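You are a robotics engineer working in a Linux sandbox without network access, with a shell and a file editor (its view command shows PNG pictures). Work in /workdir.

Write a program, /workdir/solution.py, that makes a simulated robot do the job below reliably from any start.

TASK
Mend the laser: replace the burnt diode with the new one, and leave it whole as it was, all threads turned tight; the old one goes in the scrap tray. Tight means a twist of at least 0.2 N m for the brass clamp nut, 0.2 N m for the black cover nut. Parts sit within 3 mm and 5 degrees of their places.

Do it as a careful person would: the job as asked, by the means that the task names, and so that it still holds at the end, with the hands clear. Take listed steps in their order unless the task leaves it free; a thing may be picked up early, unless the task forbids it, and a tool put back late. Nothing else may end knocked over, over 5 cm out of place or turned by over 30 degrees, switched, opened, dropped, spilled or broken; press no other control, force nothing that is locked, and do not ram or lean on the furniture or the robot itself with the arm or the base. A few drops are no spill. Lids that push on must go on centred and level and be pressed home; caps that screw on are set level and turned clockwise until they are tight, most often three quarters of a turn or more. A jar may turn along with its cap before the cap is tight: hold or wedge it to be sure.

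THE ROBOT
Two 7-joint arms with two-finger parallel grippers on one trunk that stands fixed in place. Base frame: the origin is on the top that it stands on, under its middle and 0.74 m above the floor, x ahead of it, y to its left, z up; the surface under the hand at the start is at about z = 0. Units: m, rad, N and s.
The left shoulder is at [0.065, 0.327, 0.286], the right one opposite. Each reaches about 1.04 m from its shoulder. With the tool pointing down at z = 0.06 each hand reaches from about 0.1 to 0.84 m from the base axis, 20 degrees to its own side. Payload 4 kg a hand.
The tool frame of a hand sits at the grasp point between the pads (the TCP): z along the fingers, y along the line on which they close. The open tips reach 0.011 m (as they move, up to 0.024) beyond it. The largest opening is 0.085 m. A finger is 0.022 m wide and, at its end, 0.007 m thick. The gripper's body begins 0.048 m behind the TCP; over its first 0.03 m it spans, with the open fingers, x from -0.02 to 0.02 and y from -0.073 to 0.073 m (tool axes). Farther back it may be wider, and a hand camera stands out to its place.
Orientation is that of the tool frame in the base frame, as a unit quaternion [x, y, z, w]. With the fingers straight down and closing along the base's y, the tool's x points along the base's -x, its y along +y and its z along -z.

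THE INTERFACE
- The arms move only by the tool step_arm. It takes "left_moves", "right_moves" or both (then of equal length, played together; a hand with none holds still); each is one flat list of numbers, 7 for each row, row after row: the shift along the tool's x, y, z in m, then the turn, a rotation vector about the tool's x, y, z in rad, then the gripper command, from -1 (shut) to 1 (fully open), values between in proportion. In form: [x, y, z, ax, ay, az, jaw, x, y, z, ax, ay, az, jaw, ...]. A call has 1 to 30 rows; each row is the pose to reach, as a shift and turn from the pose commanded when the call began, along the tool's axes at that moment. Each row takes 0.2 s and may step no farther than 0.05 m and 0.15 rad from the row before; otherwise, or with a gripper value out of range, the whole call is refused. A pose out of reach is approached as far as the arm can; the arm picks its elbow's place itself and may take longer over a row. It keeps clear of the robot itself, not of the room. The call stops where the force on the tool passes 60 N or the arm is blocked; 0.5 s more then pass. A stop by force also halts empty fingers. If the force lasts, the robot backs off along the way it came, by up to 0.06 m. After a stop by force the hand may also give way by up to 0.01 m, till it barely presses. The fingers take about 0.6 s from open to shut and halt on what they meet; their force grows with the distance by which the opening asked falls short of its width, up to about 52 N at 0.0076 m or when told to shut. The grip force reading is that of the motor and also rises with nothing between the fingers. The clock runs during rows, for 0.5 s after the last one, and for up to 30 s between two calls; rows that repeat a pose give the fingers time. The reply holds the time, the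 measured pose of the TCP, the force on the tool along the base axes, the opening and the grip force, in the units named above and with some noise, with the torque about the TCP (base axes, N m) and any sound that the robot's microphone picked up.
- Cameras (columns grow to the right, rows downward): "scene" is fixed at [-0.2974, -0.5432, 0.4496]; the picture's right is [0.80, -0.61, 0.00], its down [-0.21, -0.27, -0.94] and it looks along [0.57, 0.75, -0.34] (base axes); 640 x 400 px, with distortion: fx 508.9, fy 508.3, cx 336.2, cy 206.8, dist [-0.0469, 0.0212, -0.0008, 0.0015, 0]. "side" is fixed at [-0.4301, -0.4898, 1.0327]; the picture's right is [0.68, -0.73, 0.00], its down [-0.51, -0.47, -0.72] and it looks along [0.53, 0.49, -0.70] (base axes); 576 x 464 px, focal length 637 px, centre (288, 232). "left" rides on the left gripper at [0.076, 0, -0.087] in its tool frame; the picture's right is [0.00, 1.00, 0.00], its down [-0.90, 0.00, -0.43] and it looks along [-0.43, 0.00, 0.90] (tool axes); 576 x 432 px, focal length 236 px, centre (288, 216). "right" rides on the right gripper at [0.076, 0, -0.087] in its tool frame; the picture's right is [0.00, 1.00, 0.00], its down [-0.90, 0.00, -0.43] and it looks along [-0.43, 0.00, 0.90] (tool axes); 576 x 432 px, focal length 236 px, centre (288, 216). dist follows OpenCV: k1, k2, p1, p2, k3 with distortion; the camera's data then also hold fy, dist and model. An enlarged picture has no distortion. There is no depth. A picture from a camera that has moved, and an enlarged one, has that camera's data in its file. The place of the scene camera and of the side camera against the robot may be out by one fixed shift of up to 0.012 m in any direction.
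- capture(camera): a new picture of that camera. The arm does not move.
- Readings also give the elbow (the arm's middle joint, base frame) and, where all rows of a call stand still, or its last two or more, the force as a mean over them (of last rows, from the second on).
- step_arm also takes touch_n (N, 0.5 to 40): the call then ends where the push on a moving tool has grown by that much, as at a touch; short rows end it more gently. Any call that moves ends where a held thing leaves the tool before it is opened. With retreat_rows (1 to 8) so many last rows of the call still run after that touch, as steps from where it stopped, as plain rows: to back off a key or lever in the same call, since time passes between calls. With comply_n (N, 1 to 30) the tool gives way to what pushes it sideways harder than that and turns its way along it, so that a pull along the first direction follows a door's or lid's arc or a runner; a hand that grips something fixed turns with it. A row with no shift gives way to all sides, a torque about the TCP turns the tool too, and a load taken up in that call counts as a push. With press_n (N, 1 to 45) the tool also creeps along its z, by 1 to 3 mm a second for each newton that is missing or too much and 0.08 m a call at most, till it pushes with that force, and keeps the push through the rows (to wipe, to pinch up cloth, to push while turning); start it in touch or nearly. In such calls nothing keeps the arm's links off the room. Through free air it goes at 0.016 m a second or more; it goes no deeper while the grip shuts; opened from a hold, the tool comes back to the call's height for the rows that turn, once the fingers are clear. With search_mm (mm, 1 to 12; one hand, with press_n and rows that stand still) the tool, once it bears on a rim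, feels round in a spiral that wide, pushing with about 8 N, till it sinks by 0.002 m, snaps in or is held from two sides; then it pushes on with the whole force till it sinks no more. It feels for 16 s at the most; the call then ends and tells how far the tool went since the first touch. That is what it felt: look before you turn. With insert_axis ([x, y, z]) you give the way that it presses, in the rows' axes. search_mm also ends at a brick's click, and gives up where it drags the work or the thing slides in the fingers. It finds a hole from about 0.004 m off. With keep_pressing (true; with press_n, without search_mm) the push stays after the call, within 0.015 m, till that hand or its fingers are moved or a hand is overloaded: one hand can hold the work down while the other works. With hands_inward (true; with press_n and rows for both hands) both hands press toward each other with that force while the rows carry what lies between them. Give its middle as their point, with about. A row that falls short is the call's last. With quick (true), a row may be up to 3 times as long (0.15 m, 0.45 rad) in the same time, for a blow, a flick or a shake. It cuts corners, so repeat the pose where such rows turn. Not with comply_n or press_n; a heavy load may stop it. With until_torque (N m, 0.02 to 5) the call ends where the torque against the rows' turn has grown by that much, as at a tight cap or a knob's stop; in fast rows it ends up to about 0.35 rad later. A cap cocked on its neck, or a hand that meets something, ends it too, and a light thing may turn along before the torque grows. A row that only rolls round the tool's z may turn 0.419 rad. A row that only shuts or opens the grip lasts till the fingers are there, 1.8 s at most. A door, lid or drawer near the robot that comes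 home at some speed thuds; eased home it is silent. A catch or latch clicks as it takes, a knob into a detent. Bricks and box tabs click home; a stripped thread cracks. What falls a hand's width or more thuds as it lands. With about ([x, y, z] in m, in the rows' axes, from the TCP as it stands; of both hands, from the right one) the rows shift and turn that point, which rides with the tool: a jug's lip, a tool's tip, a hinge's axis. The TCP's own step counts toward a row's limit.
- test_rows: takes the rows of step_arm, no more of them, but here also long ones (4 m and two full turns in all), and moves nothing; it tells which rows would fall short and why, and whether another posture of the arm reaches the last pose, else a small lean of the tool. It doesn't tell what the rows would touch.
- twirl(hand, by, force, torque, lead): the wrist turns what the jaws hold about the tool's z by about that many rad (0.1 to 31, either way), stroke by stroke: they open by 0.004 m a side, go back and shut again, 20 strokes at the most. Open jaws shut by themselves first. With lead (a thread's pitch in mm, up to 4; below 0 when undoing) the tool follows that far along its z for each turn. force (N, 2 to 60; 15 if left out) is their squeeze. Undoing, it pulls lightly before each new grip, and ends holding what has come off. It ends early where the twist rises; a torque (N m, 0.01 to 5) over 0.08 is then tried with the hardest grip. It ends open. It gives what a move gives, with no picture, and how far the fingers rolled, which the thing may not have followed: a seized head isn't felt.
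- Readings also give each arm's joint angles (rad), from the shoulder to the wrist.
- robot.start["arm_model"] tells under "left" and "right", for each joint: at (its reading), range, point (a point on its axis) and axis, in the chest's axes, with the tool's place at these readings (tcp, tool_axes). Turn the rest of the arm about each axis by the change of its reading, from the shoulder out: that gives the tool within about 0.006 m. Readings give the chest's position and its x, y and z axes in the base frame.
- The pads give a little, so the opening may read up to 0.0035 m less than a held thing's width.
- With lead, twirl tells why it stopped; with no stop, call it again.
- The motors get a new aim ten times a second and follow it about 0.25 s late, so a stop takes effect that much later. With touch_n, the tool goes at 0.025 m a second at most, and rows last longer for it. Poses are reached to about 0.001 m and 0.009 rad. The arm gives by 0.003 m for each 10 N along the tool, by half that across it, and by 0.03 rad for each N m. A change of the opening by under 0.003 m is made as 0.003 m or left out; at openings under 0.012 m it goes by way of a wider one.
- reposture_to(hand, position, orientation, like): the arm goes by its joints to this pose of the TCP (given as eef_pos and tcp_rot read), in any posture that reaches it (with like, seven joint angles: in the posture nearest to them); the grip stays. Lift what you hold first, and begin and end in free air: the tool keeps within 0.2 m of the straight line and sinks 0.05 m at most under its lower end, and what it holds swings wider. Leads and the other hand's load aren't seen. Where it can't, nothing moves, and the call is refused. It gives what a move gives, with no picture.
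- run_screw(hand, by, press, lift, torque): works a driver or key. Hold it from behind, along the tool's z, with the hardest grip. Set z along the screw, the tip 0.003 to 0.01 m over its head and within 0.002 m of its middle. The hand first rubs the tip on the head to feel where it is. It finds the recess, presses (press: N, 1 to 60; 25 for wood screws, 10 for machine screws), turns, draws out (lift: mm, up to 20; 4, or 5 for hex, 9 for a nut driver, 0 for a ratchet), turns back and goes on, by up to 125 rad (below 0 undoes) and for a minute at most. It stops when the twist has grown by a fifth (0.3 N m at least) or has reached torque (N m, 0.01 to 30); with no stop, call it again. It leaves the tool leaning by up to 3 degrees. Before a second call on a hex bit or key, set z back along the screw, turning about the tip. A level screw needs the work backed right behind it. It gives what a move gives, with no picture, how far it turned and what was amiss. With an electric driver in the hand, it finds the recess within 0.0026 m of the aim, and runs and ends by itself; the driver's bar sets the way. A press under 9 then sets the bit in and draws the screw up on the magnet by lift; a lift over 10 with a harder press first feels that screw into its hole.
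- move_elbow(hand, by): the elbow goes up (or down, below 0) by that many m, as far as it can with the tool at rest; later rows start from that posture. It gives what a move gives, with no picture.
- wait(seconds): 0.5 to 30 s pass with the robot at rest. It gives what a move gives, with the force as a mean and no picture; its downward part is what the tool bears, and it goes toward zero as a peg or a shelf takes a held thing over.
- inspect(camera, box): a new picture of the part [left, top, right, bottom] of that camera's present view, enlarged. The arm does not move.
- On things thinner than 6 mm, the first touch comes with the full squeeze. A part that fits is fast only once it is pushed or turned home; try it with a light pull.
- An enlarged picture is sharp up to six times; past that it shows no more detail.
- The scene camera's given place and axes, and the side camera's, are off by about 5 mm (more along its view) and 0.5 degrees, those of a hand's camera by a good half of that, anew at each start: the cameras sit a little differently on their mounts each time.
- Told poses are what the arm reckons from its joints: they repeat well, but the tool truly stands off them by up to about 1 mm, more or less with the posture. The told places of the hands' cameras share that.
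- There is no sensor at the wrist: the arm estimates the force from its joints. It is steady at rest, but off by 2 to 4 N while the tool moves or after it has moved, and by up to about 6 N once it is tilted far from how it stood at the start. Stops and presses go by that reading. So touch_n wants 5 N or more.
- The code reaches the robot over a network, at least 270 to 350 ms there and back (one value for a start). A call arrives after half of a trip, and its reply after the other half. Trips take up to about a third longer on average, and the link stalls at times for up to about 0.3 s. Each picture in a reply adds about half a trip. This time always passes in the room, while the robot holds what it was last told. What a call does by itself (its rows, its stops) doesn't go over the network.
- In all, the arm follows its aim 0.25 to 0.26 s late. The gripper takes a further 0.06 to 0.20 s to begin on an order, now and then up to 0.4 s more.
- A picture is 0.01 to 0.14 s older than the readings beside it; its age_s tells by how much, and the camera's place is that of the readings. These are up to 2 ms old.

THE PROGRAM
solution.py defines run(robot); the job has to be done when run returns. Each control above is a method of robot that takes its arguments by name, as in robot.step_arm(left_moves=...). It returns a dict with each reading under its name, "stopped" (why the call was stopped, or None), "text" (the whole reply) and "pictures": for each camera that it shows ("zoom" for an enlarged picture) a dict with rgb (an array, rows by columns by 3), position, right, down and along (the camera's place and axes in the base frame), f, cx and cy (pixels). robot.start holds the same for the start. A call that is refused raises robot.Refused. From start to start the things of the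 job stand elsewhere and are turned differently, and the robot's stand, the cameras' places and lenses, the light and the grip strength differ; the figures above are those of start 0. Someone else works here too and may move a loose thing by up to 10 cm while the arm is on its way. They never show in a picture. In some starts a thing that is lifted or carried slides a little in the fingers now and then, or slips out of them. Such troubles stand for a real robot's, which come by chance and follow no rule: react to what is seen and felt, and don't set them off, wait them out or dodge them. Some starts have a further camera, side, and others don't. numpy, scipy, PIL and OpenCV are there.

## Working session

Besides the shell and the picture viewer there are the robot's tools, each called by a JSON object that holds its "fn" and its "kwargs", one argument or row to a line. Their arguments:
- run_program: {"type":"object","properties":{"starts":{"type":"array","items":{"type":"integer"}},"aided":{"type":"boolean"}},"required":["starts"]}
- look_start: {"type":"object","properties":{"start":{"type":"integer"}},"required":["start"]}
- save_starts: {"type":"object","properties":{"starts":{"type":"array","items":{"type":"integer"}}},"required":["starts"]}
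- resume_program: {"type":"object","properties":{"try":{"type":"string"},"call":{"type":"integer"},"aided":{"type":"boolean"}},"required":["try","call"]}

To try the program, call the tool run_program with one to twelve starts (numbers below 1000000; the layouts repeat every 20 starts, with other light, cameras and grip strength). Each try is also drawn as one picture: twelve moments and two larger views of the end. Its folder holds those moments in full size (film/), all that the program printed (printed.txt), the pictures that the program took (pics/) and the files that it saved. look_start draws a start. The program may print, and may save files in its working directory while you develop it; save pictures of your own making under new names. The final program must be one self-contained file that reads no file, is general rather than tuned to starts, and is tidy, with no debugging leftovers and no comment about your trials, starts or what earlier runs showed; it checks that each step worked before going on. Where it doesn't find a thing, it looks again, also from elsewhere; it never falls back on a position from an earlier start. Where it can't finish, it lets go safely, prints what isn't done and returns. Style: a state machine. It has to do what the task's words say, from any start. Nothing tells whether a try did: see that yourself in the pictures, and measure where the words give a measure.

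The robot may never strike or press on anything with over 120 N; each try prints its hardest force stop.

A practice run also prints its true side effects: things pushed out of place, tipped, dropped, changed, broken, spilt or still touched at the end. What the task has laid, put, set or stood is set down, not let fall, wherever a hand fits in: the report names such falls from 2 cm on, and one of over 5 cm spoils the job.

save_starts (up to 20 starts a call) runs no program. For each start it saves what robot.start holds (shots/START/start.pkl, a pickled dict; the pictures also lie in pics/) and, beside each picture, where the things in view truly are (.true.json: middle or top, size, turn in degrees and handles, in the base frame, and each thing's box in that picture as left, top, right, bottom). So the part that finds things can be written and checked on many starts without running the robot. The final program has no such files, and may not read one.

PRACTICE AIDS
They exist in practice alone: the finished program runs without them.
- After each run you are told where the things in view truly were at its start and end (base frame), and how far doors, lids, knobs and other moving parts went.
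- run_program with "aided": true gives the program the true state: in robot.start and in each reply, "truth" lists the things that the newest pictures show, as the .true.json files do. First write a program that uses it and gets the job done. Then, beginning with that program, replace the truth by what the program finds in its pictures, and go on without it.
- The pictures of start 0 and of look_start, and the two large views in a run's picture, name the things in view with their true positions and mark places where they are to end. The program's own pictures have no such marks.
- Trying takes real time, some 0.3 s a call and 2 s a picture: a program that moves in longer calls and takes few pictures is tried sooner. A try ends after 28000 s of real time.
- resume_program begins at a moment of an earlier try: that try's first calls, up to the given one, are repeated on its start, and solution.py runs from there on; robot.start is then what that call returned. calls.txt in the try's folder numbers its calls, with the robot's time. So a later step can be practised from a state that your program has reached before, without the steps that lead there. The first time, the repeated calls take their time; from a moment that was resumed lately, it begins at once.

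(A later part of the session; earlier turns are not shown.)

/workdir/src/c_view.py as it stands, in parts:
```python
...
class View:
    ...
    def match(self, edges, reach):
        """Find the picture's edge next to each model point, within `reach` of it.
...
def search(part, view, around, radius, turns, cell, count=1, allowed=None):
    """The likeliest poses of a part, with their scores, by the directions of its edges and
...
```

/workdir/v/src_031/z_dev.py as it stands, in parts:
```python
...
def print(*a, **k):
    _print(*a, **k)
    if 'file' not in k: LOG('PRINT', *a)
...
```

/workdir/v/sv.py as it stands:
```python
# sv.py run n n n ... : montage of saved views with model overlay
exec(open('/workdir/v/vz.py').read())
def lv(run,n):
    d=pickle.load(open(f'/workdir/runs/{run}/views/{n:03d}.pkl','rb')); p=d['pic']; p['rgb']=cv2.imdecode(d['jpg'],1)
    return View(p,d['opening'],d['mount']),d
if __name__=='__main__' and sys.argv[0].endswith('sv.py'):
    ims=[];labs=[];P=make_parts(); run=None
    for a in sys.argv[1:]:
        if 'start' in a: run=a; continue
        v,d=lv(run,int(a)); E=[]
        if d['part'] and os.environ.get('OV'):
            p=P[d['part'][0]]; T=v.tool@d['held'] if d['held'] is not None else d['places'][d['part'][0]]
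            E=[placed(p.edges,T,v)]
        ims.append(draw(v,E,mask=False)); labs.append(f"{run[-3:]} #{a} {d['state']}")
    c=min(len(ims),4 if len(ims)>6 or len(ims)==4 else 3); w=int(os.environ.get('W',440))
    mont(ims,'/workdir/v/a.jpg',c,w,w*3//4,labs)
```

```bash
cd /workdir && cat > v/sinks.py <<'E'
import re,glob,sys,collections
out=collections.defaultdict(list)
for r in sorted(sum((glob.glob(f'runs/{a}_start*') for a in sys.argv[1:]),[])):
    st=None; h=None; seq=[]
    for l in open(r+'/log.txt'):
        m=re.match(r'\[\d+ \d+\] ([A-Z]{3,}) (.*) at \(',l)
        if m and m.group(1)!='PRINT':
            if seq: out[st[1]].append(r[14:]+':'+' '.join(seq))
            seq=[]; st=m.groups()
        m=re.search(r'held#.*vs nominal\(([-\d.]+),([-\d.]+),([-\d.]+)',l)
        if m: h=m.group(3)
        m=re.search(r'sink ([-\d.]+)',l)
        if m and st[0]=='FIT': seq.append(f"{m.group(1)}[{h}]" if not seq else m.group(1))
for k,v in out.items(): print(k,'\n  ',' | '.join(v))
E
python3 v/sinks.py 030 031 033 | cut -c1-2200; OV=1 W=640 python3 v/sv.py 033_start218 57 58
```

```text
new diode 
   21:3.9[0.1] 3.7 3.6 3.7 0.1 | 23:-0.3[-0.5] | 24:-0.7[-3.3] | 26:-0.1[-0.8] | 27:-0.3[-0.0] | 31:3.0[-0.3] 3.2 0.0 | 32:-0.2[0.1] | 33:1.0[1.0] | 35:-0.4[0.3] | 36:2.2[0.5] | 37:0.4[0.9] | 38:-0.4[-0.0] | 40:0.0[-1.6] | 41:1.1[0.4] | 42:2.1[0.1] | 43:-0.2[-0.1] | 45:0.3[0.8] | 46:-0.1[0.1] | 47:0.4[-0.1] | 48:-0.2[-0.1] | 49:-0.0[-0.2] | 50:0.8[0.1] | 54:0.0[0.7] | 59:3.4[-0.4] 4.0 -0.2 | 203:-0.4[-0.1] | 206:3.5[0.1] 3.8 3.8 4.0 1.5 | 207:0.1[-0.5] | 212:-0.0[-0.6] | 213:2.8[-2.4] 2.1 | 214:0.4[0.3] | 215:0.0[-0.5] | 216:0.0[0.8] | 217:0.3[0.1] | 218:4.3[0.3] | 218:4.8[-1.2] 4.7 4.9 5.0 4.8 0.2
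clamp bar 
   21:5.1[-0.3] -0.1 | 23:-0.2[-0.5] | 24:1.6[0.3] | 26:0.1[0.2] | 27:0.6[0.7] | 31:0.8[1.0] | 32:0.3[0.2] | 33:-0.1[0.4] | 35:0.2[0.3] | 36:1.9[0.4] | 37:0.4[0.1] | 38:1.1[1.3] | 40:0.7[0.7] | 41:1.7[0.1] | 42:3.0[2.3] 3.0 18.6 7.7 7.5 18.2 | 42:1.3[-0.4] | 43:1.6[1.1] | 45:-0.0[-0.2] | 46:0.5[0.5] | 47:0.8[0.9] | 48:-0.0[0.3] | 49:-0.4[-0.2] | 50:0.6[0.6] | 54:-0.4[-0.3] | 59:-0.2[-0.0] | 203:0.8[2.6] | 206:2.0[0.3] | 207:0.1[-0.2] | 212:0.6[1.1] | 213:1.7[0.2] | 214:1.8[2.0] | 215:6.8[1.3] 1.6 | 216:0.7[1.0] | 217:-0.2[-0.6] | 218:8.9[2.7] 3.0 20.4 18.7 2.9 2.2 | 218:8.2[2.3] 20.4 19.3 3.2 2.3 2.3 | 218:8.9[2.5] 3.2 20.6 19.3 3.5 9.0 | 218:2.1[1.6]
brass clamp nut 
   21:0.1[0.3] | 23:0.4[-0.1] | 24:0.5[0.3] | 26:-0.1[-0.1] | 27:0.8[0.8] | 31:0.7[0.5] | 32:0.4[0.4] | 33:0.4[-0.5] | 35:0.1[-0.1] | 36:0.4[0.5] | 37:0.2[0.6] | 38:0.0[0.3] | 40:0.5[0.4] | 41:0.2[0.3] | 42:0.6[0.5] | 43:1.0[0.9] | 45:0.2[0.3] | 46:0.3[0.7] | 47:0.6[0.8] | 47:-0.0[-1.1] | 48:0.6[0.4] | 49:0.4[0.6] | 50:0.2[0.0] | 54:-0.2[-0.2] | 59:0.2[-0.2] | 203:-0.3[-0.2] | 206:1.0[1.5] | 207:0.3[0.5] | 212:0.9[0.3] | 213:0.7[0.0] | 214:0.4[-0.3] | 215:0.9[0.5] | 216:-0.1[-0.1] | 217:0.1[-0.1] | 218:2.0[2.1]
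heat shield 
   21:0.3[1.0] | 23:0.1[0.2] | 24:0.2[0.1] | 26:0.4[0.8] | 27:0.3[-5.7] | 31:-0.1[-0.2] | 32:-0.3[-0.1] | 33:0.4[0.2] | 35:0.7[0.3] | 36:0.6[1.1] | 37:0.7[0.3] | 38:0.6[0.6] | 40:0.8[0.8] | 41:-0.3[-0.0] | 42:0.2[0.5] | 43:-0.5[-0.1] | 45:0.3[-4.1] | 46:0.4[0.3] | 47:0.1[-0.1] | 48:0.5[0.1] | 49:0.5[0.9] | 50:0.5[0.4] | 54:0.9[1.0] | 59:0.6[0.5] | 203:0.3[-0.2] | 206:1.0[0.8] | 207:-0.0[-4.8] | 212:0.1[0.1] | 213:1.0[0.5] | 214:0.8[0.4] | 215:0.6[0.3] | 216:0.8[-5.8] | 217:-0.0[-0.2] | 218:0.9[1.3]
red cover 
   21:0.4[0.2] | 23:0.3[0.0] | 24:0.5[0.4] | 26:0.1[-0.1] | 27:0.4[0.6] | 31:0.0[0.0] | 32:-0.0[0.1] | 33:0.2[0.3] | 35:0.8[0.2] | 36:0.3[0.1] | 37:0.2[-0.3] | 38:0.2[0.2] | 40:0.4[-2.1] | 41:-0.4[-0.2] | 42:0.7[-0.4] | 43:0.4[-0.1] | 45:0.5[0.5] | 46:0.2[-0.3] | 47:0.3[0.1] | 48:0.3[-0.1] | 49:0.6[0.2] | 50:0.7[-5.0] | 54:0.2[0.5] | 59:0.2[0.0] | 203:0.6[-4.9] | 206:0.2[0.3] | 207:0.4[0.3] | 212:0.4[0.2] | 213:0.5[1.0] | 214:0.5[0.8] | 215:0.6[0.6] | 216:0.2[-4.8] | 217:0.4[0.0] | 218:0.7[0.2]
black cover nut 
   21:0.9[0.5] | 21:0.7[0.0] | 23:0.1[0.9] | 23:0.9[0.6] | 24:1.0[0.7] | 24:0.5[0.7] | 26:0.6[0.8] | 26:0.2[-0.6] | 27:0.6[0.6] | 27:2.3[6.0] 1.5 | 31:0.6[0.6] | 31:0.6[0.4] | 32:0.6[-0.1] | 32:0.2[0.3] | 33:0.4[0.4] | 33:-0.3[-0.9] | 35:0.2[0.5] | 35:0.5[0.6] | 36:0.1[3.6] | 36:-0.6[-1.2] | 37:0.5[0.8] | 37:0.3[0.8] | 38:-0.1[-0.4] | 38:0.1[-0.3] | 40:0.9[0.5] | 40:-0.1[0.0] | 41:-0.3[0.1] | 41:0.4[-0.2] | 42:0.4[0.1] | 42:-0.2[0.1] | 43:0.7[0.5] | 43:0.4[0.4] | 45:-0.0[0.1] | 45:0.6[3.2] | 46:0.3[0.3] | 46:0.7[0.8] | 47:0.4[0.6] | 47:0.2[0.3] | 48:0.3[3.0] | 48:0.3[-2.5] | 49:0.1[-0.1] | 49:0.4[0.6] | 50:0.6[-0.5] | 50:0.2[0.3] | 54:0.6[1.1] | 54:0.4[0.7] | 59:0.3[-0.1] | 59:0.8[0.7] | 203:0.2[0.3] | 203:0.4[-0.1] | 206:1.4[1.2] | 206:1.4[1.4]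 | 207:0.4[0.1] | 207:0.5[0.4] | 212:0.3[0.3] | 212:0.5[0.6] | 213:1.3[1.2] | 213:-0.7[-1.5] | 213:0.1[-0.4] | 214:1.5[1.2] | 214:0.9[0.5] | 215:0.7[1.1] | 215:0.3[0.2] | 216:-0.3[2.3] | 216:0.0[0.3] | 217:0.2[-0.1] | 217:-0.3[-0.4] | 218:2.2[2.2] | 218:1.9[2.3]
```

View /workdir/v/a.jpg

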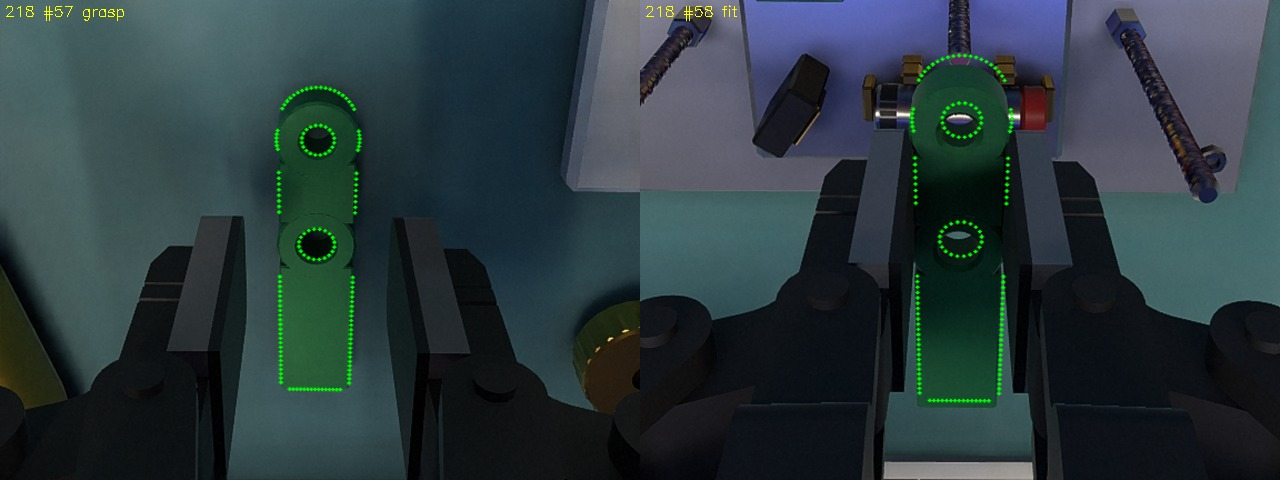

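```bash
cd /workdir && ls && cat build.sh && wc -l src/*.py && cat src/f_job.py
```

```text
__pycache__
build.sh
dev.py
last.sh
lg.sh
mont.py
pics
runs
shots
solution.py
src
start0
v
#!/bin/bash
# build.sh [dev]
cd /workdir; cat src/[a-y]_*.py > solution.py; [ "$1" = dev ] && cat src/z_dev.py >> solution.py; python3 -m py_compile solution.py && wc -l solution.py
  167 src/a_geom.py
  249 src/b_shapes.py
   52 src/b_zhand.py
  271 src/c_view.py
  162 src/d_arm.py
  220 src/e_bench.py
  663 src/f_job.py
  123 src/z_dev.py
 1907 total


# --------------------------------------------------------------------- job

State = Enum("State", "CLEAR CALIBRATE SURVEY NEXT FIND GRASP LOOSEN LIFT PARK SCRAP FIT TIGHTEN CHECK DONE")
Goal = Enum("Goal", {"OFF": "take off", "SCRAP": "scrap", "ON": "put on"})

STEPS = ([(Goal.OFF, key) for key in ("near_nut", "far_nut", "cover", "shield", "brass_nut", "bar")]
         + [(Goal.SCRAP, "burnt")]
         + [(Goal.ON, key) for key in ("diode", "bar", "brass_nut", "shield", "cover", "far_nut", "near_nut")])
NEED_ROOM = [(Goal.OFF, "cover"), (Goal.OFF, "shield"), (Goal.ON, "diode"), (Goal.OFF, "bar"), (Goal.OFF, "brass_nut")]
LOOKOUTS = [downward(x, y, 0.36, yaw * DEG) for x, y, yaw in (
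    (0.22, 0.1, -10), (0.44, -0.27, -30), (0.27, -0.1, -170), (0.34, 0.12, -170), (0.2, 0.14, -90),
    (0.33, 0.2, -20), (0.44, -0.2, -170), (0.4, -0.42, -100))]
HUB = np.array([0.36, -0.05])   # the middle of the arm's workspace
EASY_YAW = -100 * DEG           # of the hand, which leaves the wrist free to roll both ways
REST = downward(0.34, -0.03, 0.36, EASY_YAW)
REST_JOINTS = [0.8, 0.3, 0.0, 1.4, 0.0, 1.45, 0.6]      # with the elbow up
CLEARANCE = 0.135               # what is carried passes over the laser at this height
LEAD = 0.001 / (2 * np.pi)      # rise of a nut for each rad
THREAD = 38.0                   # turn of a nut from its seat to the end of its thread
TIGHT, TIGHT_ENOUGH = 0.35, 0.27    # N m: the twist aimed at, and the least that is accepted
TRIES = 16                      # for each step


class Job:
    def __init__(self, robot):
        self.robot = robot
        self.arm = Arm(robot, "right")
        self.bench = Bench()
        self.parts = make_parts()
        self.laser = None
        self.todo = list(STEPS)
        self.goal = self.part = None
        self.sure = True        # whether the part is taken to lie as it was left
        self.views = []         # the pictures in which it was found
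        self.failed = []        # tool poses at which it could not be taken
        self.blocked = []       # tool poses that the arm did not get to
        self.grip = None        # how it was taken
        self.held = None        # its pose in the tool frame, while it is in the hand
        self.tries = 0

    # ---- getting about

    def others(self, part):
        return [other for other in self.parts.values() if other is not part and other.place is not None]

    def relief(self, part):
        """What stands on the bench besides a part."""
        blocks = [carry(self.laser, block) for block in LASER_BLOCKS]
        blocks += [carry(other.place, block) for other in self.others(part) for block in other.blocks]
        return Relief(blocks, self.bench.backdrop)

    def routes(self, target):
        """Ways to above a target that clear the laser and the mast, the most direct first."""
        below = [0.025]
        if self.held is not None:
            below += [tool[2, 3] - carry(tool @ self.held, self.part.hull)[:, 2].min()
                      for tool in (self.arm.aim, target)]
        first, last = (at_height(tool, max(tool[2, 3], CLEARANCE + max(below))) for tool in (self.arm.aim, target))
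        start, end = upright(first), upright(last)
        (x0, y0, z0), (x1, y1, z1) = start[:3, 3], end[:3, 3]
        if abs(y1 - y0) < 0.15 and (gap(start, end)[1] < 0.5 or min(x0, x1) > 0.14):
            yield [first, start, end, last]
        inner = 0.29 if min(y0, y1) < -0.15 else 0.22
        ends = (start, x0, 0), (end, x1, max(z0 - z1, 0) * (z0 > 0.3))
        for lane, slack in ((max(min(x0, x1), inner), 0.05), (max(min(x0, x1) - 0.08, inner), 0.0), (inner, 0.0)):
            way = [shifted(tool, x=lane - x, z=rise) for tool, x, rise in ends if not 0.14 < x < lane + slack]
            yield [first, start, *way, end, last]
        yield [first, *(at_height(tool, max(tool[2, 3], 0.3 + max(below))) for tool in (start, *way, end)), last]

    def route(self, target):
        """The way to above a target that keeps best off the leaflet and the wall; None if all touch them."""
        points = hand_points(0.05, 0.06)
        if self.held is not None:
            points = np.vstack([points, carry(self.held, self.part.hull)])
        rated = [(self.bench.brushes(points, self.arm.path(way, 0.02, 0.15)), way) for way in self.routes(target)]
        (touches, _), way = min(rated, key=lambda pair: pair[0])
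        return way if touches <= self.bench.brushes(points, [self.arm.aim])[0] else None

    def can_reach(self, target):
        if any(gap(target, other)[0] < 0.03 and gap(target, other)[1] < 0.5 for other in self.blocked):
            return False
        way = self.route(target)
        return way is not None and self.arm.can_go(*way, target)

    def travel(self, target):
        way = self.route(target)
        if way is None or not self.arm.go(*way):
            self.blocked.append(target)
            raise Trouble(self.arm.stopped or "the way is not free")
        self.check_grip()

    def unwind(self):
        """Bring the arm back to its usual posture if its shoulder has swung over."""
        arm = self.arm
        if abs(arm.joints[0]) > 2.2 or arm.joints[1] < -0.2 or arm.joints[2] > 1.2:
            arm.go(at_height(arm.aim, REST[2, 3]))
            arm.go(downward(*REST[:3, 3], yaw_of(arm.aim)))
            arm.reposture(REST, REST_JOINTS)
            self.blocked = []

    def check_grip(self):
        if self.held is not None and abs(self.arm.opening - self.grip.width) > 0.003:
            raise Trouble(f"the {self.part.name} is not in the fingers")

    # ---- seeing

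    def look_at(self, part, frame, margin):
        point = part.face.mean(axis=0) if part.is_tall else part.middle
        return self.arm.look(carry(frame, point), part.radius + margin)

    def note(self, part, frame):
        """Keep a pose as a part's place; of those that look alike, the nearest to its last one."""
        turned = part.place is not None and abs(wrap(yaw_of(part.place) - yaw_of(frame))) > np.pi / 2
        if turned and part.period == np.pi:
            frame = frame @ HALF_TURN
        part.place = frame

    def see(self, part, guess, radius, span):
        """Look for a part that lies much like a guess, from where the hand is."""
        view = self.look_at(part, guess, radius + 0.008)
        frame = recognise(part, view, guess, radius, span)
        if frame is not None:
            self.note(part, frame)
            self.views.append(view)
        return frame is not None

    def vantage(self, part, frame, yaws):
        """A tool pose in reach, at one of these yaws, from which a part shows at that pose; or None."""
        relief = self.relief(part)
        point = carry(frame, part.middle)[:2]
        height = max(carry(frame, part.hull)[:, 2].max() + 0.075, CLEARANCE + 0.025)
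        inward = (HUB - point) / max(np.linalg.norm(HUB - point), 0.06)
        for back, yaw in itertools.product((0.0, 0.06, 0.12), yaws):
            spot = downward(*point + back * inward, height + min(back, 0.06), yaw)
            if relief.shows(part, frame, (spot @ CAMERA)[:3, 3]) and self.can_reach(spot):
                return spot
        return None

    def supports(self, part):
        """The heights at which a part may lie, each with the cells where it can."""
        if self.laser is None:
            return [(BASE, np.ones(PLAN.shape[:2], bool))]
        bench, laser = self.bench.open_top(), mask_of(carry(self.laser, LASER_BLOCKS[0]), 0.015)
        supports = [(0.0, bench & ~reshaped(laser, cv2.MORPH_ERODE, 11)), (BASE, laser)]
        if len(part.attitudes) > 1:
            top = value_at(self.relief(part).height, PLAN) * (bench | laser)
            lids = [carry(other.place, other.face)[:, 2].min() for other in self.others(part) if other.is_tall]
            supports += [(z, reshaped(np.abs(top - z) < 0.009, cv2.MORPH_DILATE, 5)) for z in [DECK] + lids]
            supports.append((part.seat[2] + part.foot, mask_of(carry(self.laser, [part.seat]), 0.04)))
        return supports

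    def guesses(self, part, view, attitudes, centre=None, radius=0.33, wanted=True):
        """The likeliest poses of a part in a wide picture, on the cells that are wanted."""
        centre = view.eye[:2] if centre is None else centre
        cell = np.clip(part.radius / 12, 0.0015, 0.003)
        turns = [turn for attitude in attitudes for turn in part.turned(pose(turn=attitude), headings(part, cell))]
        found = [guess for z, allowed in self.supports(part) if allowed.any() for guess in
                 search(part, view, np.array([*centre, z + part.half[2]]), radius, turns, cell, 4, allowed & wanted)]
        return [frame for score, frame in sorted(found, key=lambda guess: -guess[0])[:5] if score > 0.5]

    def spot_standing(self, part, view):
        """Look for a part that stands level in a wide picture."""
        return any(self.see(part, guess, 0.012, 0.35) for guess in self.guesses(part, view, part.attitudes[:1]))

    def is_it(self, part, view, frame):
        """Tells apart things of one shape."""
        if isinstance(part, Diode):
            return is_burnt(part, view, frame) == (part is self.parts["burnt"])
        return all(gap(other.place, frame)[0] > 0.015 for other in self.others(part) if other.name == part.name)

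    def examine(self, part, frame):
        """Look at a sighting from two sides, and note how the part lies if it is there."""
        yaws = yaw_of(self.arm.tool) + np.array([0, 45, -45, 90, -90, 135, -135, 180]) * DEG
        self.views = []
        for _ in range(2):
            spot = self.vantage(part, frame, yaws)
            if spot is not None:
                self.travel(spot)
                self.views.append(self.look_at(part, frame, 0.022))
                yaws = yaw_of(spot) + np.array([90, -90, 135, -135, 180, 45, -45]) * DEG
        floor = value_at(self.relief(part).height, carry(frame, part.hull)).min()
        frame = locate(part, self.views, carry(frame, part.middle), 0.015, floor)
        if frame is None or not any(self.is_it(part, view, frame) for view in self.views):
            return False
        self.note(part, frame)
        return True

    def lookouts(self, part):
        """Tool poses to look for a part from, each with the point to enlarge, if any."""
        if part.place is None:
            return [(spot, None) for spot in LOOKOUTS]
        x, y = part.place[:2, 3]
        near = [(downward(x, y, 0.23 + 2 * part.half[2], yaw * DEG), (x, y, 0)) for yaw in (-100, -10, -190, 80)]
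        for side_x, side_y, yaw in ((-1, -1, 45), (1, -1, 150), (-1, 1, -60), (1, 1, -135)):
            corner = carry(self.laser, (0.05 * side_x, 0.09 * side_y, 0))
            near.append((downward(*corner[:2], 0.27, yaw * DEG), corner))
        near.sort(key=lambda lookout: np.hypot(lookout[1][0] - x, lookout[1][1] - y))
        wide = [(spot, None) for spot in sorted(LOOKOUTS, key=lambda spot: gap(spot, part.place)[0])]
        return near[:6] + wide[:3] + near[6:] + wide[3:]

    def hunt(self, part):
        """Look for a part, which may lie any way, around its last place and then all over the bench."""
        misses = np.zeros(PLAN.shape[:2], int)
        for spot, point in self.lookouts(part):
            if not self.can_reach(spot):
                continue
            self.travel(spot)
            view = self.arm.look(point, 0.15)
            self.bench.add(view)
            area = (None, 0.33) if point is None else (point[:2], 0.19)
            guesses = self.guesses(part, view, part.attitudes[:2], *area, misses < 2)
            for guess, close in [(guess, self.look_at(part, guess, 0.02)) for guess in guesses]:
                frame = locate(part, [close], carry(guess, part.middle), 0.012)
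                if frame is None or not self.is_it(part, close, frame):
                    continue
                if value_at(misses, carry(frame, part.middle)) > 1:
                    continue
                if self.examine(part, frame):
                    return
                misses += mask_of(carry(frame, [part.middle]), 0.012)
        self.tries += 2
        raise Trouble(f"the {part.name} is nowhere to be seen")

    def standing(self):
        """The part's pose by its pictures; level on what is under it if it is nearly so.
        One picture alone tells little of how far away it is."""
        part, frame, view = self.part, self.part.place, self.views[-1]
        most_tilt, most_rise = (0.07, 0.0035) if len(self.views) > 1 else (0.14, 0.012)
        floor = value_at(self.relief(part).height, carry(frame, part.middle))
        heights = [part.seat[2]] if gap(frame, part.home)[0] < 0.015 else [-part.foot, floor - part.foot]
        for _ in range(2):
            height = min(heights, key=lambda z: abs(z - frame[2, 3]))
            if tilt_of(frame) < most_tilt and abs(height - frame[2, 3]) < most_rise:
                sight = carry(frame, part.face.mean(axis=0)) - view.eye
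                flat = level(*frame[:3, 3] + sight * (height - frame[2, 3]) / sight[2], yaw_of(frame))
                frame, share, _ = align(part.edges, [view], flat, slack_of(part, 0.003, 0, 0, 0.05))
                return frame if share > 0.5 else flat
            frame, _, _ = align(part.edges, self.views, frame, slack_of(part, 0.004, 0.004, 0.1, 0.1))
        return shifted(frame, z=max(-carry(frame, part.hull)[:, 2].min(), 0))

    def measure_held(self):
        """See how the part lies in the hand. False if it does not show there."""
        self.check_grip()
        view = self.look_at(self.part, self.arm.tool @ self.held, 0.008)
        held = pose_in_hand(self.part, view, self.held)
        if held is not None:
            self.held = held
        return held is not None

    # ---- holding

    def close(self, grip, held):
        self.arm.set_opening(0.0)
        self.grip, self.held = grip, held
        self.check_grip()

    def release(self):
        self.part.place = self.arm.tool @ self.held
        self.arm.set_opening(max(self.grip.opening, self.grip.width + 0.007))
        self.held = None

    def leave(self):
        """Let go of the part and back off."""
        self.release()
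        self.arm.must_go(shifted(self.arm.aim, z=0.035), stride=0.01)

    def put(self, about=0.0, span=np.pi):
        """The tool's pose for setting the held part down at the origin, with a lean
        within `span` of an angle, and whether the part then lies right."""
        _, tool = best_put(self.part, self.held, self.grip.width, LEANS[np.abs(LEANS - about) < span])
< truncated lines 299-380 >
...tart[1, 3] + y, z, yaw * DEG)
            if self.arm.go(spot) and self.arm.go(spot):
                views.append(self.look_at(cover, start, 0.0))
        if len(views) < 3:
            raise Trouble("the laser cannot be seen from all sides")
        frame, share, mount = align(cover.edges, views, start, (0.01, 0.01, 0, 0, 0, 0.1),
                                    (0.008, 0.005, 0.003, 0.0018, 0.001, 0.0006), [0.004] * 3 + [0.008] * 3)
        if share < 0.55:
            raise Trouble("the pictures of the laser do not agree")
        self.arm.mount = self.arm.mount @ mount
        self.laser = at_height(frame, 0.0)
        for part in self.parts.values():
            if part.seat and part is not self.parts["diode"]:
                part.place = part.home = self.laser @ pose(part.seat)
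        return State.SURVEY

    def survey(self):
        """Map the bare bench top, and find the tray and the new diode."""
        wanted = [self.parts["tray"], self.parts["diode"]]
        for spot in LOOKOUTS[:2]:
            self.travel(spot)
            view = self.arm.look()
            self.bench.taken |= self.bench.add(view)
            wanted = [part for part in wanted if not self.spot_standing(part, view)]
        self.bench.raise_backdrop(self.laser[0, 3] + 0.1)
        for part in wanted:
            self.hunt(part)
        return State.NEXT

    def next(self):
        if not self.todo:
            return State.DONE
        self.goal, key = self.todo[0]
        self.part, self.sure, self.tries = self.parts[key], True, 0
        self.failed, self.blocked = [], []
        self.parts["diode"].home = self.parts["burnt"].home
        return State.FIND

    def find(self):
        part = self.part
        self.views = []
        self.unwind()
        if self.sure:
            yaws = [yaw_of(place @ grip) for place, grip in part.usual_grips()]
            spot = self.vantage(part, part.place, yaws + [EASY_YAW, -170 * DEG, -10 * DEG])
            if spot is not None:
                self.travel(spot)
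                self.sure = self.see(part, part.place, 0.02, 0.6)
        if not self.views:
            self.hunt(part)
        return State.GRASP

    def is_at_home(self):
        part = self.part
        off = inverse(part.home) @ part.place
        in_line = part.period == 0 or abs(yaw_of(off)) < 0.15
        return in_line and tilt_of(off) < 0.15 and np.linalg.norm(off[:2, 3]) < 0.005

    def choose_grip(self):
        part = self.part
        if self.is_at_home():
            grips = [Grip(place @ grip, inverse(grip), part.width, part.opening) for place, grip in part.usual_grips()]
        else:
            relief = self.relief(part)
            if not part.is_tall:
                relief.add_clutter(part, self.views[-1])
            grips = grips_on(part, relief, self.goal is Goal.ON, self.failed)
        for grip in itertools.islice(grips, 60):
            if self.can_reach(grip.tool):
                return grip
        raise Trouble(f"the {part.name} is out of reach")

    def grasp(self):
        part, arm = self.part, self.arm
        before = part.place = self.standing()
        grip = self.choose_grip()
        self.failed.append(grip.tool)
        arm.set_opening(grip.opening)
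        self.travel(shifted(grip.tool, z=0.03))
        arm.must_go(shifted(grip.tool, z=0.03), stride=0.02, **({} if self.sure else {"touch_n": 12}))
        if not self.see(part, before, 0.008, 0.25) and (
                len(self.views) < 2 or shows_colour(part, self.look_at(part, before, 0.008), before, teal)):
            raise Trouble(f"the {part.name} is no longer there")
        part.place = self.standing()
        if gap(before, part.place)[0] > 0.008:
            raise Trouble(f"the {part.name} has moved")
        at_home = self.is_at_home()
        if at_home and self.goal is not Goal.ON and not self.tries:
            part.home = level(*part.place[:2, 3], part.seat[2], yaw_of(part.place))
        elif at_home and isinstance(part, Nut):
            part.place[:2, 3] = part.home[:2, 3]
        turn = turn_of(part.place @ inverse(before))[2]
        target = level(*carry(part.place, part.middle), turn) @ pose(-carry(before, part.middle)) @ grip.tool
        arm.settle(shifted(target, z=0.02), within=0.0007)
        if not arm.go(target, stride=0.003, touch_n=10) and arm.tool[2, 3] > target[2, 3] + 0.004:
            raise Trouble(f"the fingers met something beside the {part.name}")
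        arm.settle(at_height(target, arm.aim[2, 3]) if arm.stopped else target, within=0.0006)
        error = inverse(arm.tool) @ target
        self.close(grip, pose(error[:3, 3] * (1, 0, 1), turn_of(error) * (0, 1, 0)) @ grip.held)
        return State.LOOSEN if at_home and isinstance(part, Nut) else State.LIFT

    def loosen(self):
        arm = self.arm
        start = (arm.aim @ self.held)[:3, 3]
        first, last = arm.roll_range(arm.aim)
        stroke, turned = first, 0.0
        while turned < 1.8 * THREAD:
            turned -= arm.roll(stroke, -stroke * LEAD)
            self.check_grip()
            if self.comes_off():
                return State.LIFT
            grip = self.regrip_nut(start + (0, 0, min(turned, THREAD) * LEAD), last - first)
            self.close(grip, grip.held)
            stroke = first - last
        raise Trouble(f"the {self.part.name} does not come off")

    def lift(self):
        part, arm = self.part, self.arm
        rise = part.lift + 0.008 if self.sure else 0.04
        if not arm.go(shifted(arm.aim, z=rise), stride=0.004, touch_n=25):
            self.check_grip()
            raise Trouble(f"the {part.name} is stuck")
        self.check_grip()
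        self.failed = []
        if self.goal is Goal.ON and part.can_mount(self.held):
            return State.FIT
        return State.SCRAP if self.goal is Goal.SCRAP and self.put()[1] else State.PARK

    def reserved(self):
        """Stand-ins for the parts that are harder to place than the held one, where they will need room."""
        kept = []
        for goal, key in itertools.takewhile(lambda step: self.parts[step[1]] is not self.part, NEED_ROOM):
            later = copy.copy(self.parts[key])
            if (goal, key) in self.todo:
                tools = [later.grip] + [HALF_TURN @ later.grip] * (goal is Goal.ON)
                later.place, later.spare = self.bench.spot(later, later.hull, tools, self.others(self.part) + kept), 0.0
                kept += [later] * (later.place is not None)
        for later in kept:
            later.is_tall = False
        return kept

    def places(self):
        """Frames on the bench for the held part, the best first, each with the tool's pose in it."""
        part, others, kept = self.part, self.others(self.part), self.reserved()
        for span in np.array([56, 41, 28]) * DEG:
            tool, right = self.put(0.0, span)
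            lying = tool @ self.held
            hull = carry(lying, part.hull)
            roomy = (hull, [tool, lying @ part.grip]) if right else (np.vstack([hull, drum(0.05, 0.02)]), [tool])
            for needs, around in ((roomy, others + kept), (roomy, others), ((hull, [tool]), others)):
                tried = []
                while len(tried) < 8 and (frame := self.bench.spot(part, *needs, around, tried)) is not None:
                    tried.append(frame)
                    yield frame, tool

    def park(self):
        """Set the part down on the bench, as nearly right way up as this grip allows."""
        relief = self.relief(self.part)
        hand = hand_points(self.grip.width, self.grip.opening)
        for frame, tool in self.places():
            if relief.clash(carry(shifted(frame @ tool, z=0.002), hand)) < 1 and self.can_reach(frame @ tool):
                self.travel(frame @ tool)
                if not self.set_down(frame, tool):
                    self.bench.taken |= mask_of(frame[None, :3, 3], 0.01)
                    raise Trouble(f"the {self.part.name} cannot be set down here")
                if self.sure and self.goal is Goal.OFF:
                    return State.CHECK
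                self.tries += 1
                return State.FIND
        raise Trouble(f"there is no room for the {self.part.name}")

    def tray_place(self, tool):
        """A frame in the tray in which the arm can take this pose."""
        tray, relief = self.parts["tray"].place, self.relief(self.part)
        away = tray[:2, 3] - SHOULDER
        x, y = tray[:2, 3] + 0.008 * away / np.linalg.norm(away)
        heading = np.arctan2(away[1], away[0])
        hand = carry(shifted(tool, z=0.002), hand_points(self.grip.width, self.grip.opening))
        pitches, turns = np.array([0, 15, -20]) * DEG, np.array([0, -25, 25, -50, 50, -75, 75, -110, 110, 180]) * DEG
        frames = [level(x, y, Tray.floor + 0.025 * np.sin(abs(pitch)), heading + turn) @ pose(turn=(0, pitch, 0))
                  for pitch in pitches for turn in turns]
        for frame in sorted(frames, key=lambda frame: int(relief.clash(carry(frame, hand)))):
            if self.can_reach(frame @ tool):
                return frame
        raise Trouble("the scrap tray is out of reach")

    def scrap(self):
        tray = self.parts["tray"]
        for _ in range(4):
            before, (tool, _) = tray.place, self.put()
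            frame = self.tray_place(tool)
            self.travel(frame @ tool)
            if not self.see(tray, before, 0.02, 0.4):
                self.hunt(tray)
            elif gap(before, tray.place)[0] < 0.008:
                if self.set_down(frame, tool):
                    return State.CHECK
                self.blocked.append(frame @ tool)
        raise Trouble("the burnt diode cannot be laid in the tray")

    def mount_pose(self, home):
        """The tool's pose that brings the held part to a pose, as it now lies in the hand."""
        if not self.measure_held() or not self.part.can_mount(self.held):
            raise Trouble(f"the {self.part.name} needs another grip")
        return home @ inverse(self.held)

    def fit(self):
        part, arm = self.part, self.arm
        home, hover = part.home, part.lift + 0.004
        if isinstance(part, Nut):
            home, hover = level(*home[:2, 3], home[2, 3] + THREAD * LEAD, EASY_YAW), 0.009
        self.travel(home @ inverse(self.held))
        target = self.mount_pose(home)
        arm.must_go(at_height(target, arm.aim[2, 3]))
        if not arm.go(shifted(target, z=hover), stride=0.005, touch_n=10):
            raise Trouble(f"something is in the way of the {part.name}")
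        offsets = [(0, 0), (0.0014, 0), (-0.0014, 0), (0, 0.0014), (0, -0.0014), (0, 0)]
        while offsets:
            target = shifted(self.mount_pose(home), *offsets.pop(0))
            arm.settle(shifted(target, z=hover), self.held[:3, 3])
            height = arm.sink(target, 0.004)
            self.check_grip()
            if height < 0.0022:
                if isinstance(part, Nut):
                    return State.TIGHTEN
                self.leave()
                return State.CHECK
            pushed = (arm.tool - target)[:2, 3]
            offsets.sort(key=lambda offset: -pushed @ offset)
            arm.must_go(shifted(target, z=hover), stride=0.005)
        raise Trouble(f"the {part.name} does not go home")

    def tighten(self):
        arm = self.arm
        start = (arm.aim @ self.held)[:3, 3]
        first, last = arm.roll_range(arm.aim)
        rolled, turned, engaged = 0.0, 0.0, False
        while turned < 1.8 * THREAD:
            if not engaged:
                arm.play([shifted(arm.aim, z=-0.002)])
            stroke = last - rolled
            angle = arm.roll(stroke, -stroke * LEAD, 0.4 if turned + stroke < THREAD - 4 else 0.2, until_torque=0.35)
            self.check_grip()
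            rolled, turned = rolled + angle, turned + angle
            seated = arm.stopped or turned > THREAD + 4
            engaged = engaged or not self.comes_off()
            if not engaged and turned > 15:
                raise Trouble(f"the {self.part.name} does not take its thread")
            grip = self.regrip_nut(start - (0, 0, min(turned, THREAD) * LEAD * engaged), first - rolled)
            wrist = arm.wrist
            if seated and self.turn_tight(grip) > TIGHT_ENOUGH:
                if turned < 0.7 * THREAD:
                    raise Trouble(f"the {self.part.name} binds on its thread")
                arm.must_go(shifted(arm.aim, z=0.035), stride=0.01)
                return State.CHECK
            rolled, turned = first + wrist - arm.wrist, turned + wrist - arm.wrist
            self.close(grip, grip.held)
        raise Trouble(f"the {self.part.name} does not come tight")

    def check(self):
        """See that the part is where this step should have left it."""
        part = self.part
        if not (self.see(part, part.place, 0.012, 0.3) or self.examine(part, part.place)):
            raise Trouble(f"the {part.name} is not where it was put")
        if self.goal is Goal.ON:
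            off = inverse(part.home) @ part.place
            if np.linalg.norm(off[:3, 3]) > 0.003 or tilt_of(off) > 5 * DEG:
                raise Trouble(f"the {part.name} does not sit right")
        self.todo.pop(0)
        return State.NEXT

    # ---- the machine

    def recover(self, state):
        """Where to go on after a trouble. What is still in the fingers is never let fall."""
        arm, part = self.arm, self.part
        self.sure = False
        arm.play([arm.aim] * 2)
        if self.held is not None and arm.opening > 0.004:
            self.grip = self.grip._replace(width=arm.opening)
            if state in (State.FIT, State.SCRAP, State.PARK) and self.tries < TRIES:
                return State.PARK
            height = carry(arm.tool @ self.held, part.hull)[:, 2].min()
            arm.go(shifted(arm.aim, z=-height - 0.003), stride=0.004, touch_n=10)
            self.release()
        elif self.held is not None:
            part.place, self.held = arm.tool @ self.held, None
        height = max(arm.aim[2, 3], CLEARANCE + 0.03)
        if not arm.go(at_height(arm.aim, height), stride=0.01) and state in (State.LOOSEN, State.TIGHTEN):
            arm.go(downward(*arm.aim[:3, 3], EASY_YAW), downward(*arm.aim[:2, 3], height, EASY_YAW))
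        return State.FIND if part else state

    def run(self):
        state = State.CLEAR
        while state is not State.DONE and self.tries < TRIES:
            try:
                state = getattr(self, state.name.lower())()
            except (Trouble, self.robot.Refused) as trouble:
                print(f"{state.name.lower()}: {trouble}")
                self.tries += 1
                state = self.recover(state)
        self.arm.go(at_height(self.arm.aim, 0.3))
        for goal, key in self.todo:
            print(f"not done: {goal.value} the {self.parts[key].name}")
        if not self.todo:
            print("the laser is mended")


def run(robot):
    Job(robot).run()
```

```bash
cd /workdir && sed -n 295,392p src/f_job.py
```

```text
    def regrip_nut(self, point, angle):
        """Let go of the nut at the height of a point, roll by an angle and take it again there."""
        arm, part = self.arm, self.part
        arm.play([at_height(arm.aim, point[2] + inverse(self.held)[2, 3])])
        self.release()
        arm.roll(angle)
        tool = level(*point, yaw_of(arm.aim)) @ part.grip
        arm.settle(tool, within=0.0006)
        return Grip(tool, inverse(part.grip), part.width, part.opening)

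    def comes_off(self):
        """Pull lightly on the nut; whether it follows."""
        arm = self.arm
        start, height = arm.aim, arm.tool[2, 3]
        arm.play([at_height(start, height + 0.0035)] * 2)
        self.check_grip()
        return arm.tool[2, 3] > height + 0.0023

    def turn_tight(self, grip):
        """Take the nut and turn it on in small steps, to the mark or else to the most that the
        fingers give before they slip round it. Gives the twist that goes when they let go."""
        arm = self.arm
        unloaded = arm.steady_twist()
        self.close(grip, grip.held)
        twists = [unloaded] * 2
        for step in range(36):
            arm.roll(0.04)
            twists.append(arm.twist)
            loads = np.convolve(twists, np.ones(3) / 3, "valid") - unloaded
            if loads[-1] > (TIGHT if step < 17 else max(loads.max() - 0.04, TIGHT_ENOUGH)):
                break
        self.check_grip()
        self.release()
        return np.mean(twists[-3:]) - arm.steady_twist()

    # ---- states

    def clear(self):
        """Put the left arm out of the way."""
        left = Arm(self.robot, "left")
        left.go(at_height(left.aim, 0.4), downward(0.26, 0.62, 0.4))
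        for spot, heading in ((downward(0.26, 0.62, 0.4), 1.0), (downward(-0.11, 0.7, 0.38, 60 * DEG), 2.0)):
            left.reposture(spot, [-heading, 0.2, 0.0, 1.4, 0.0, 1.54, 1.0])
        self.arm.must_go(at_height(self.arm.aim, 0.36))
        return State.CALIBRATE

    def calibrate(self):
        """Find the laser, and with it the error in the mounting of the hand camera."""
        cover = self.parts["cover"]
        for spot in LOOKOUTS:
            if self.arm.go(*self.route(spot)) and self.spot_standing(cover, self.arm.look()):
                break
        else:
            raise Trouble("the laser is nowhere to be seen")
        start = level(*cover.place[:2, 3], BASE, wrap(yaw_of(cover.place), np.pi))
        views = []
        for x, y, z, yaw in ((0.035, 0.07, 0.23, -10), (0.03, -0.08, 0.21, -10),
                             (0, -0.03, 0.2, -90), (-0.01, 0, 0.21, -170)):
            spot = downward(start[0, 3] + x, start[1, 3] + y, z, yaw * DEG)
            if self.arm.go(spot) and self.arm.go(spot):
                views.append(self.look_at(cover, start, 0.0))
        if len(views) < 3:
            raise Trouble("the laser cannot be seen from all sides")
        frame, share, mount = align(cover.edges, views, start, (0.01, 0.01, 0, 0, 0, 0.1),
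                                    (0.008, 0.005, 0.003, 0.0018, 0.001, 0.0006), [0.004] * 3 + [0.008] * 3)
        if share < 0.55:
            raise Trouble("the pictures of the laser do not agree")
        self.arm.mount = self.arm.mount @ mount
        self.laser = at_height(frame, 0.0)
        for part in self.parts.values():
            if part.seat and part is not self.parts["diode"]:
                part.place = part.home = self.laser @ pose(part.seat)
        return State.SURVEY

    def survey(self):
        """Map the bare bench top, and find the tray and the new diode."""
        wanted = [self.parts["tray"], self.parts["diode"]]
        for spot in LOOKOUTS[:2]:
            self.travel(spot)
            view = self.arm.look()
            self.bench.taken |= self.bench.add(view)
            wanted = [part for part in wanted if not self.spot_standing(part, view)]
        self.bench.raise_backdrop(self.laser[0, 3] + 0.1)
        for part in wanted:
            self.hunt(part)
        return State.NEXT

    def next(self):
        if not self.todo:
            return State.DONE
        self.goal, key = self.todo[0]
        self.part, self.sure, self.tries = self.parts[key], True, 0
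        self.failed, self.blocked = [], []
        self.parts["diode"].home = self.parts["burnt"].home
        return State.FIND

    def find(self):
```

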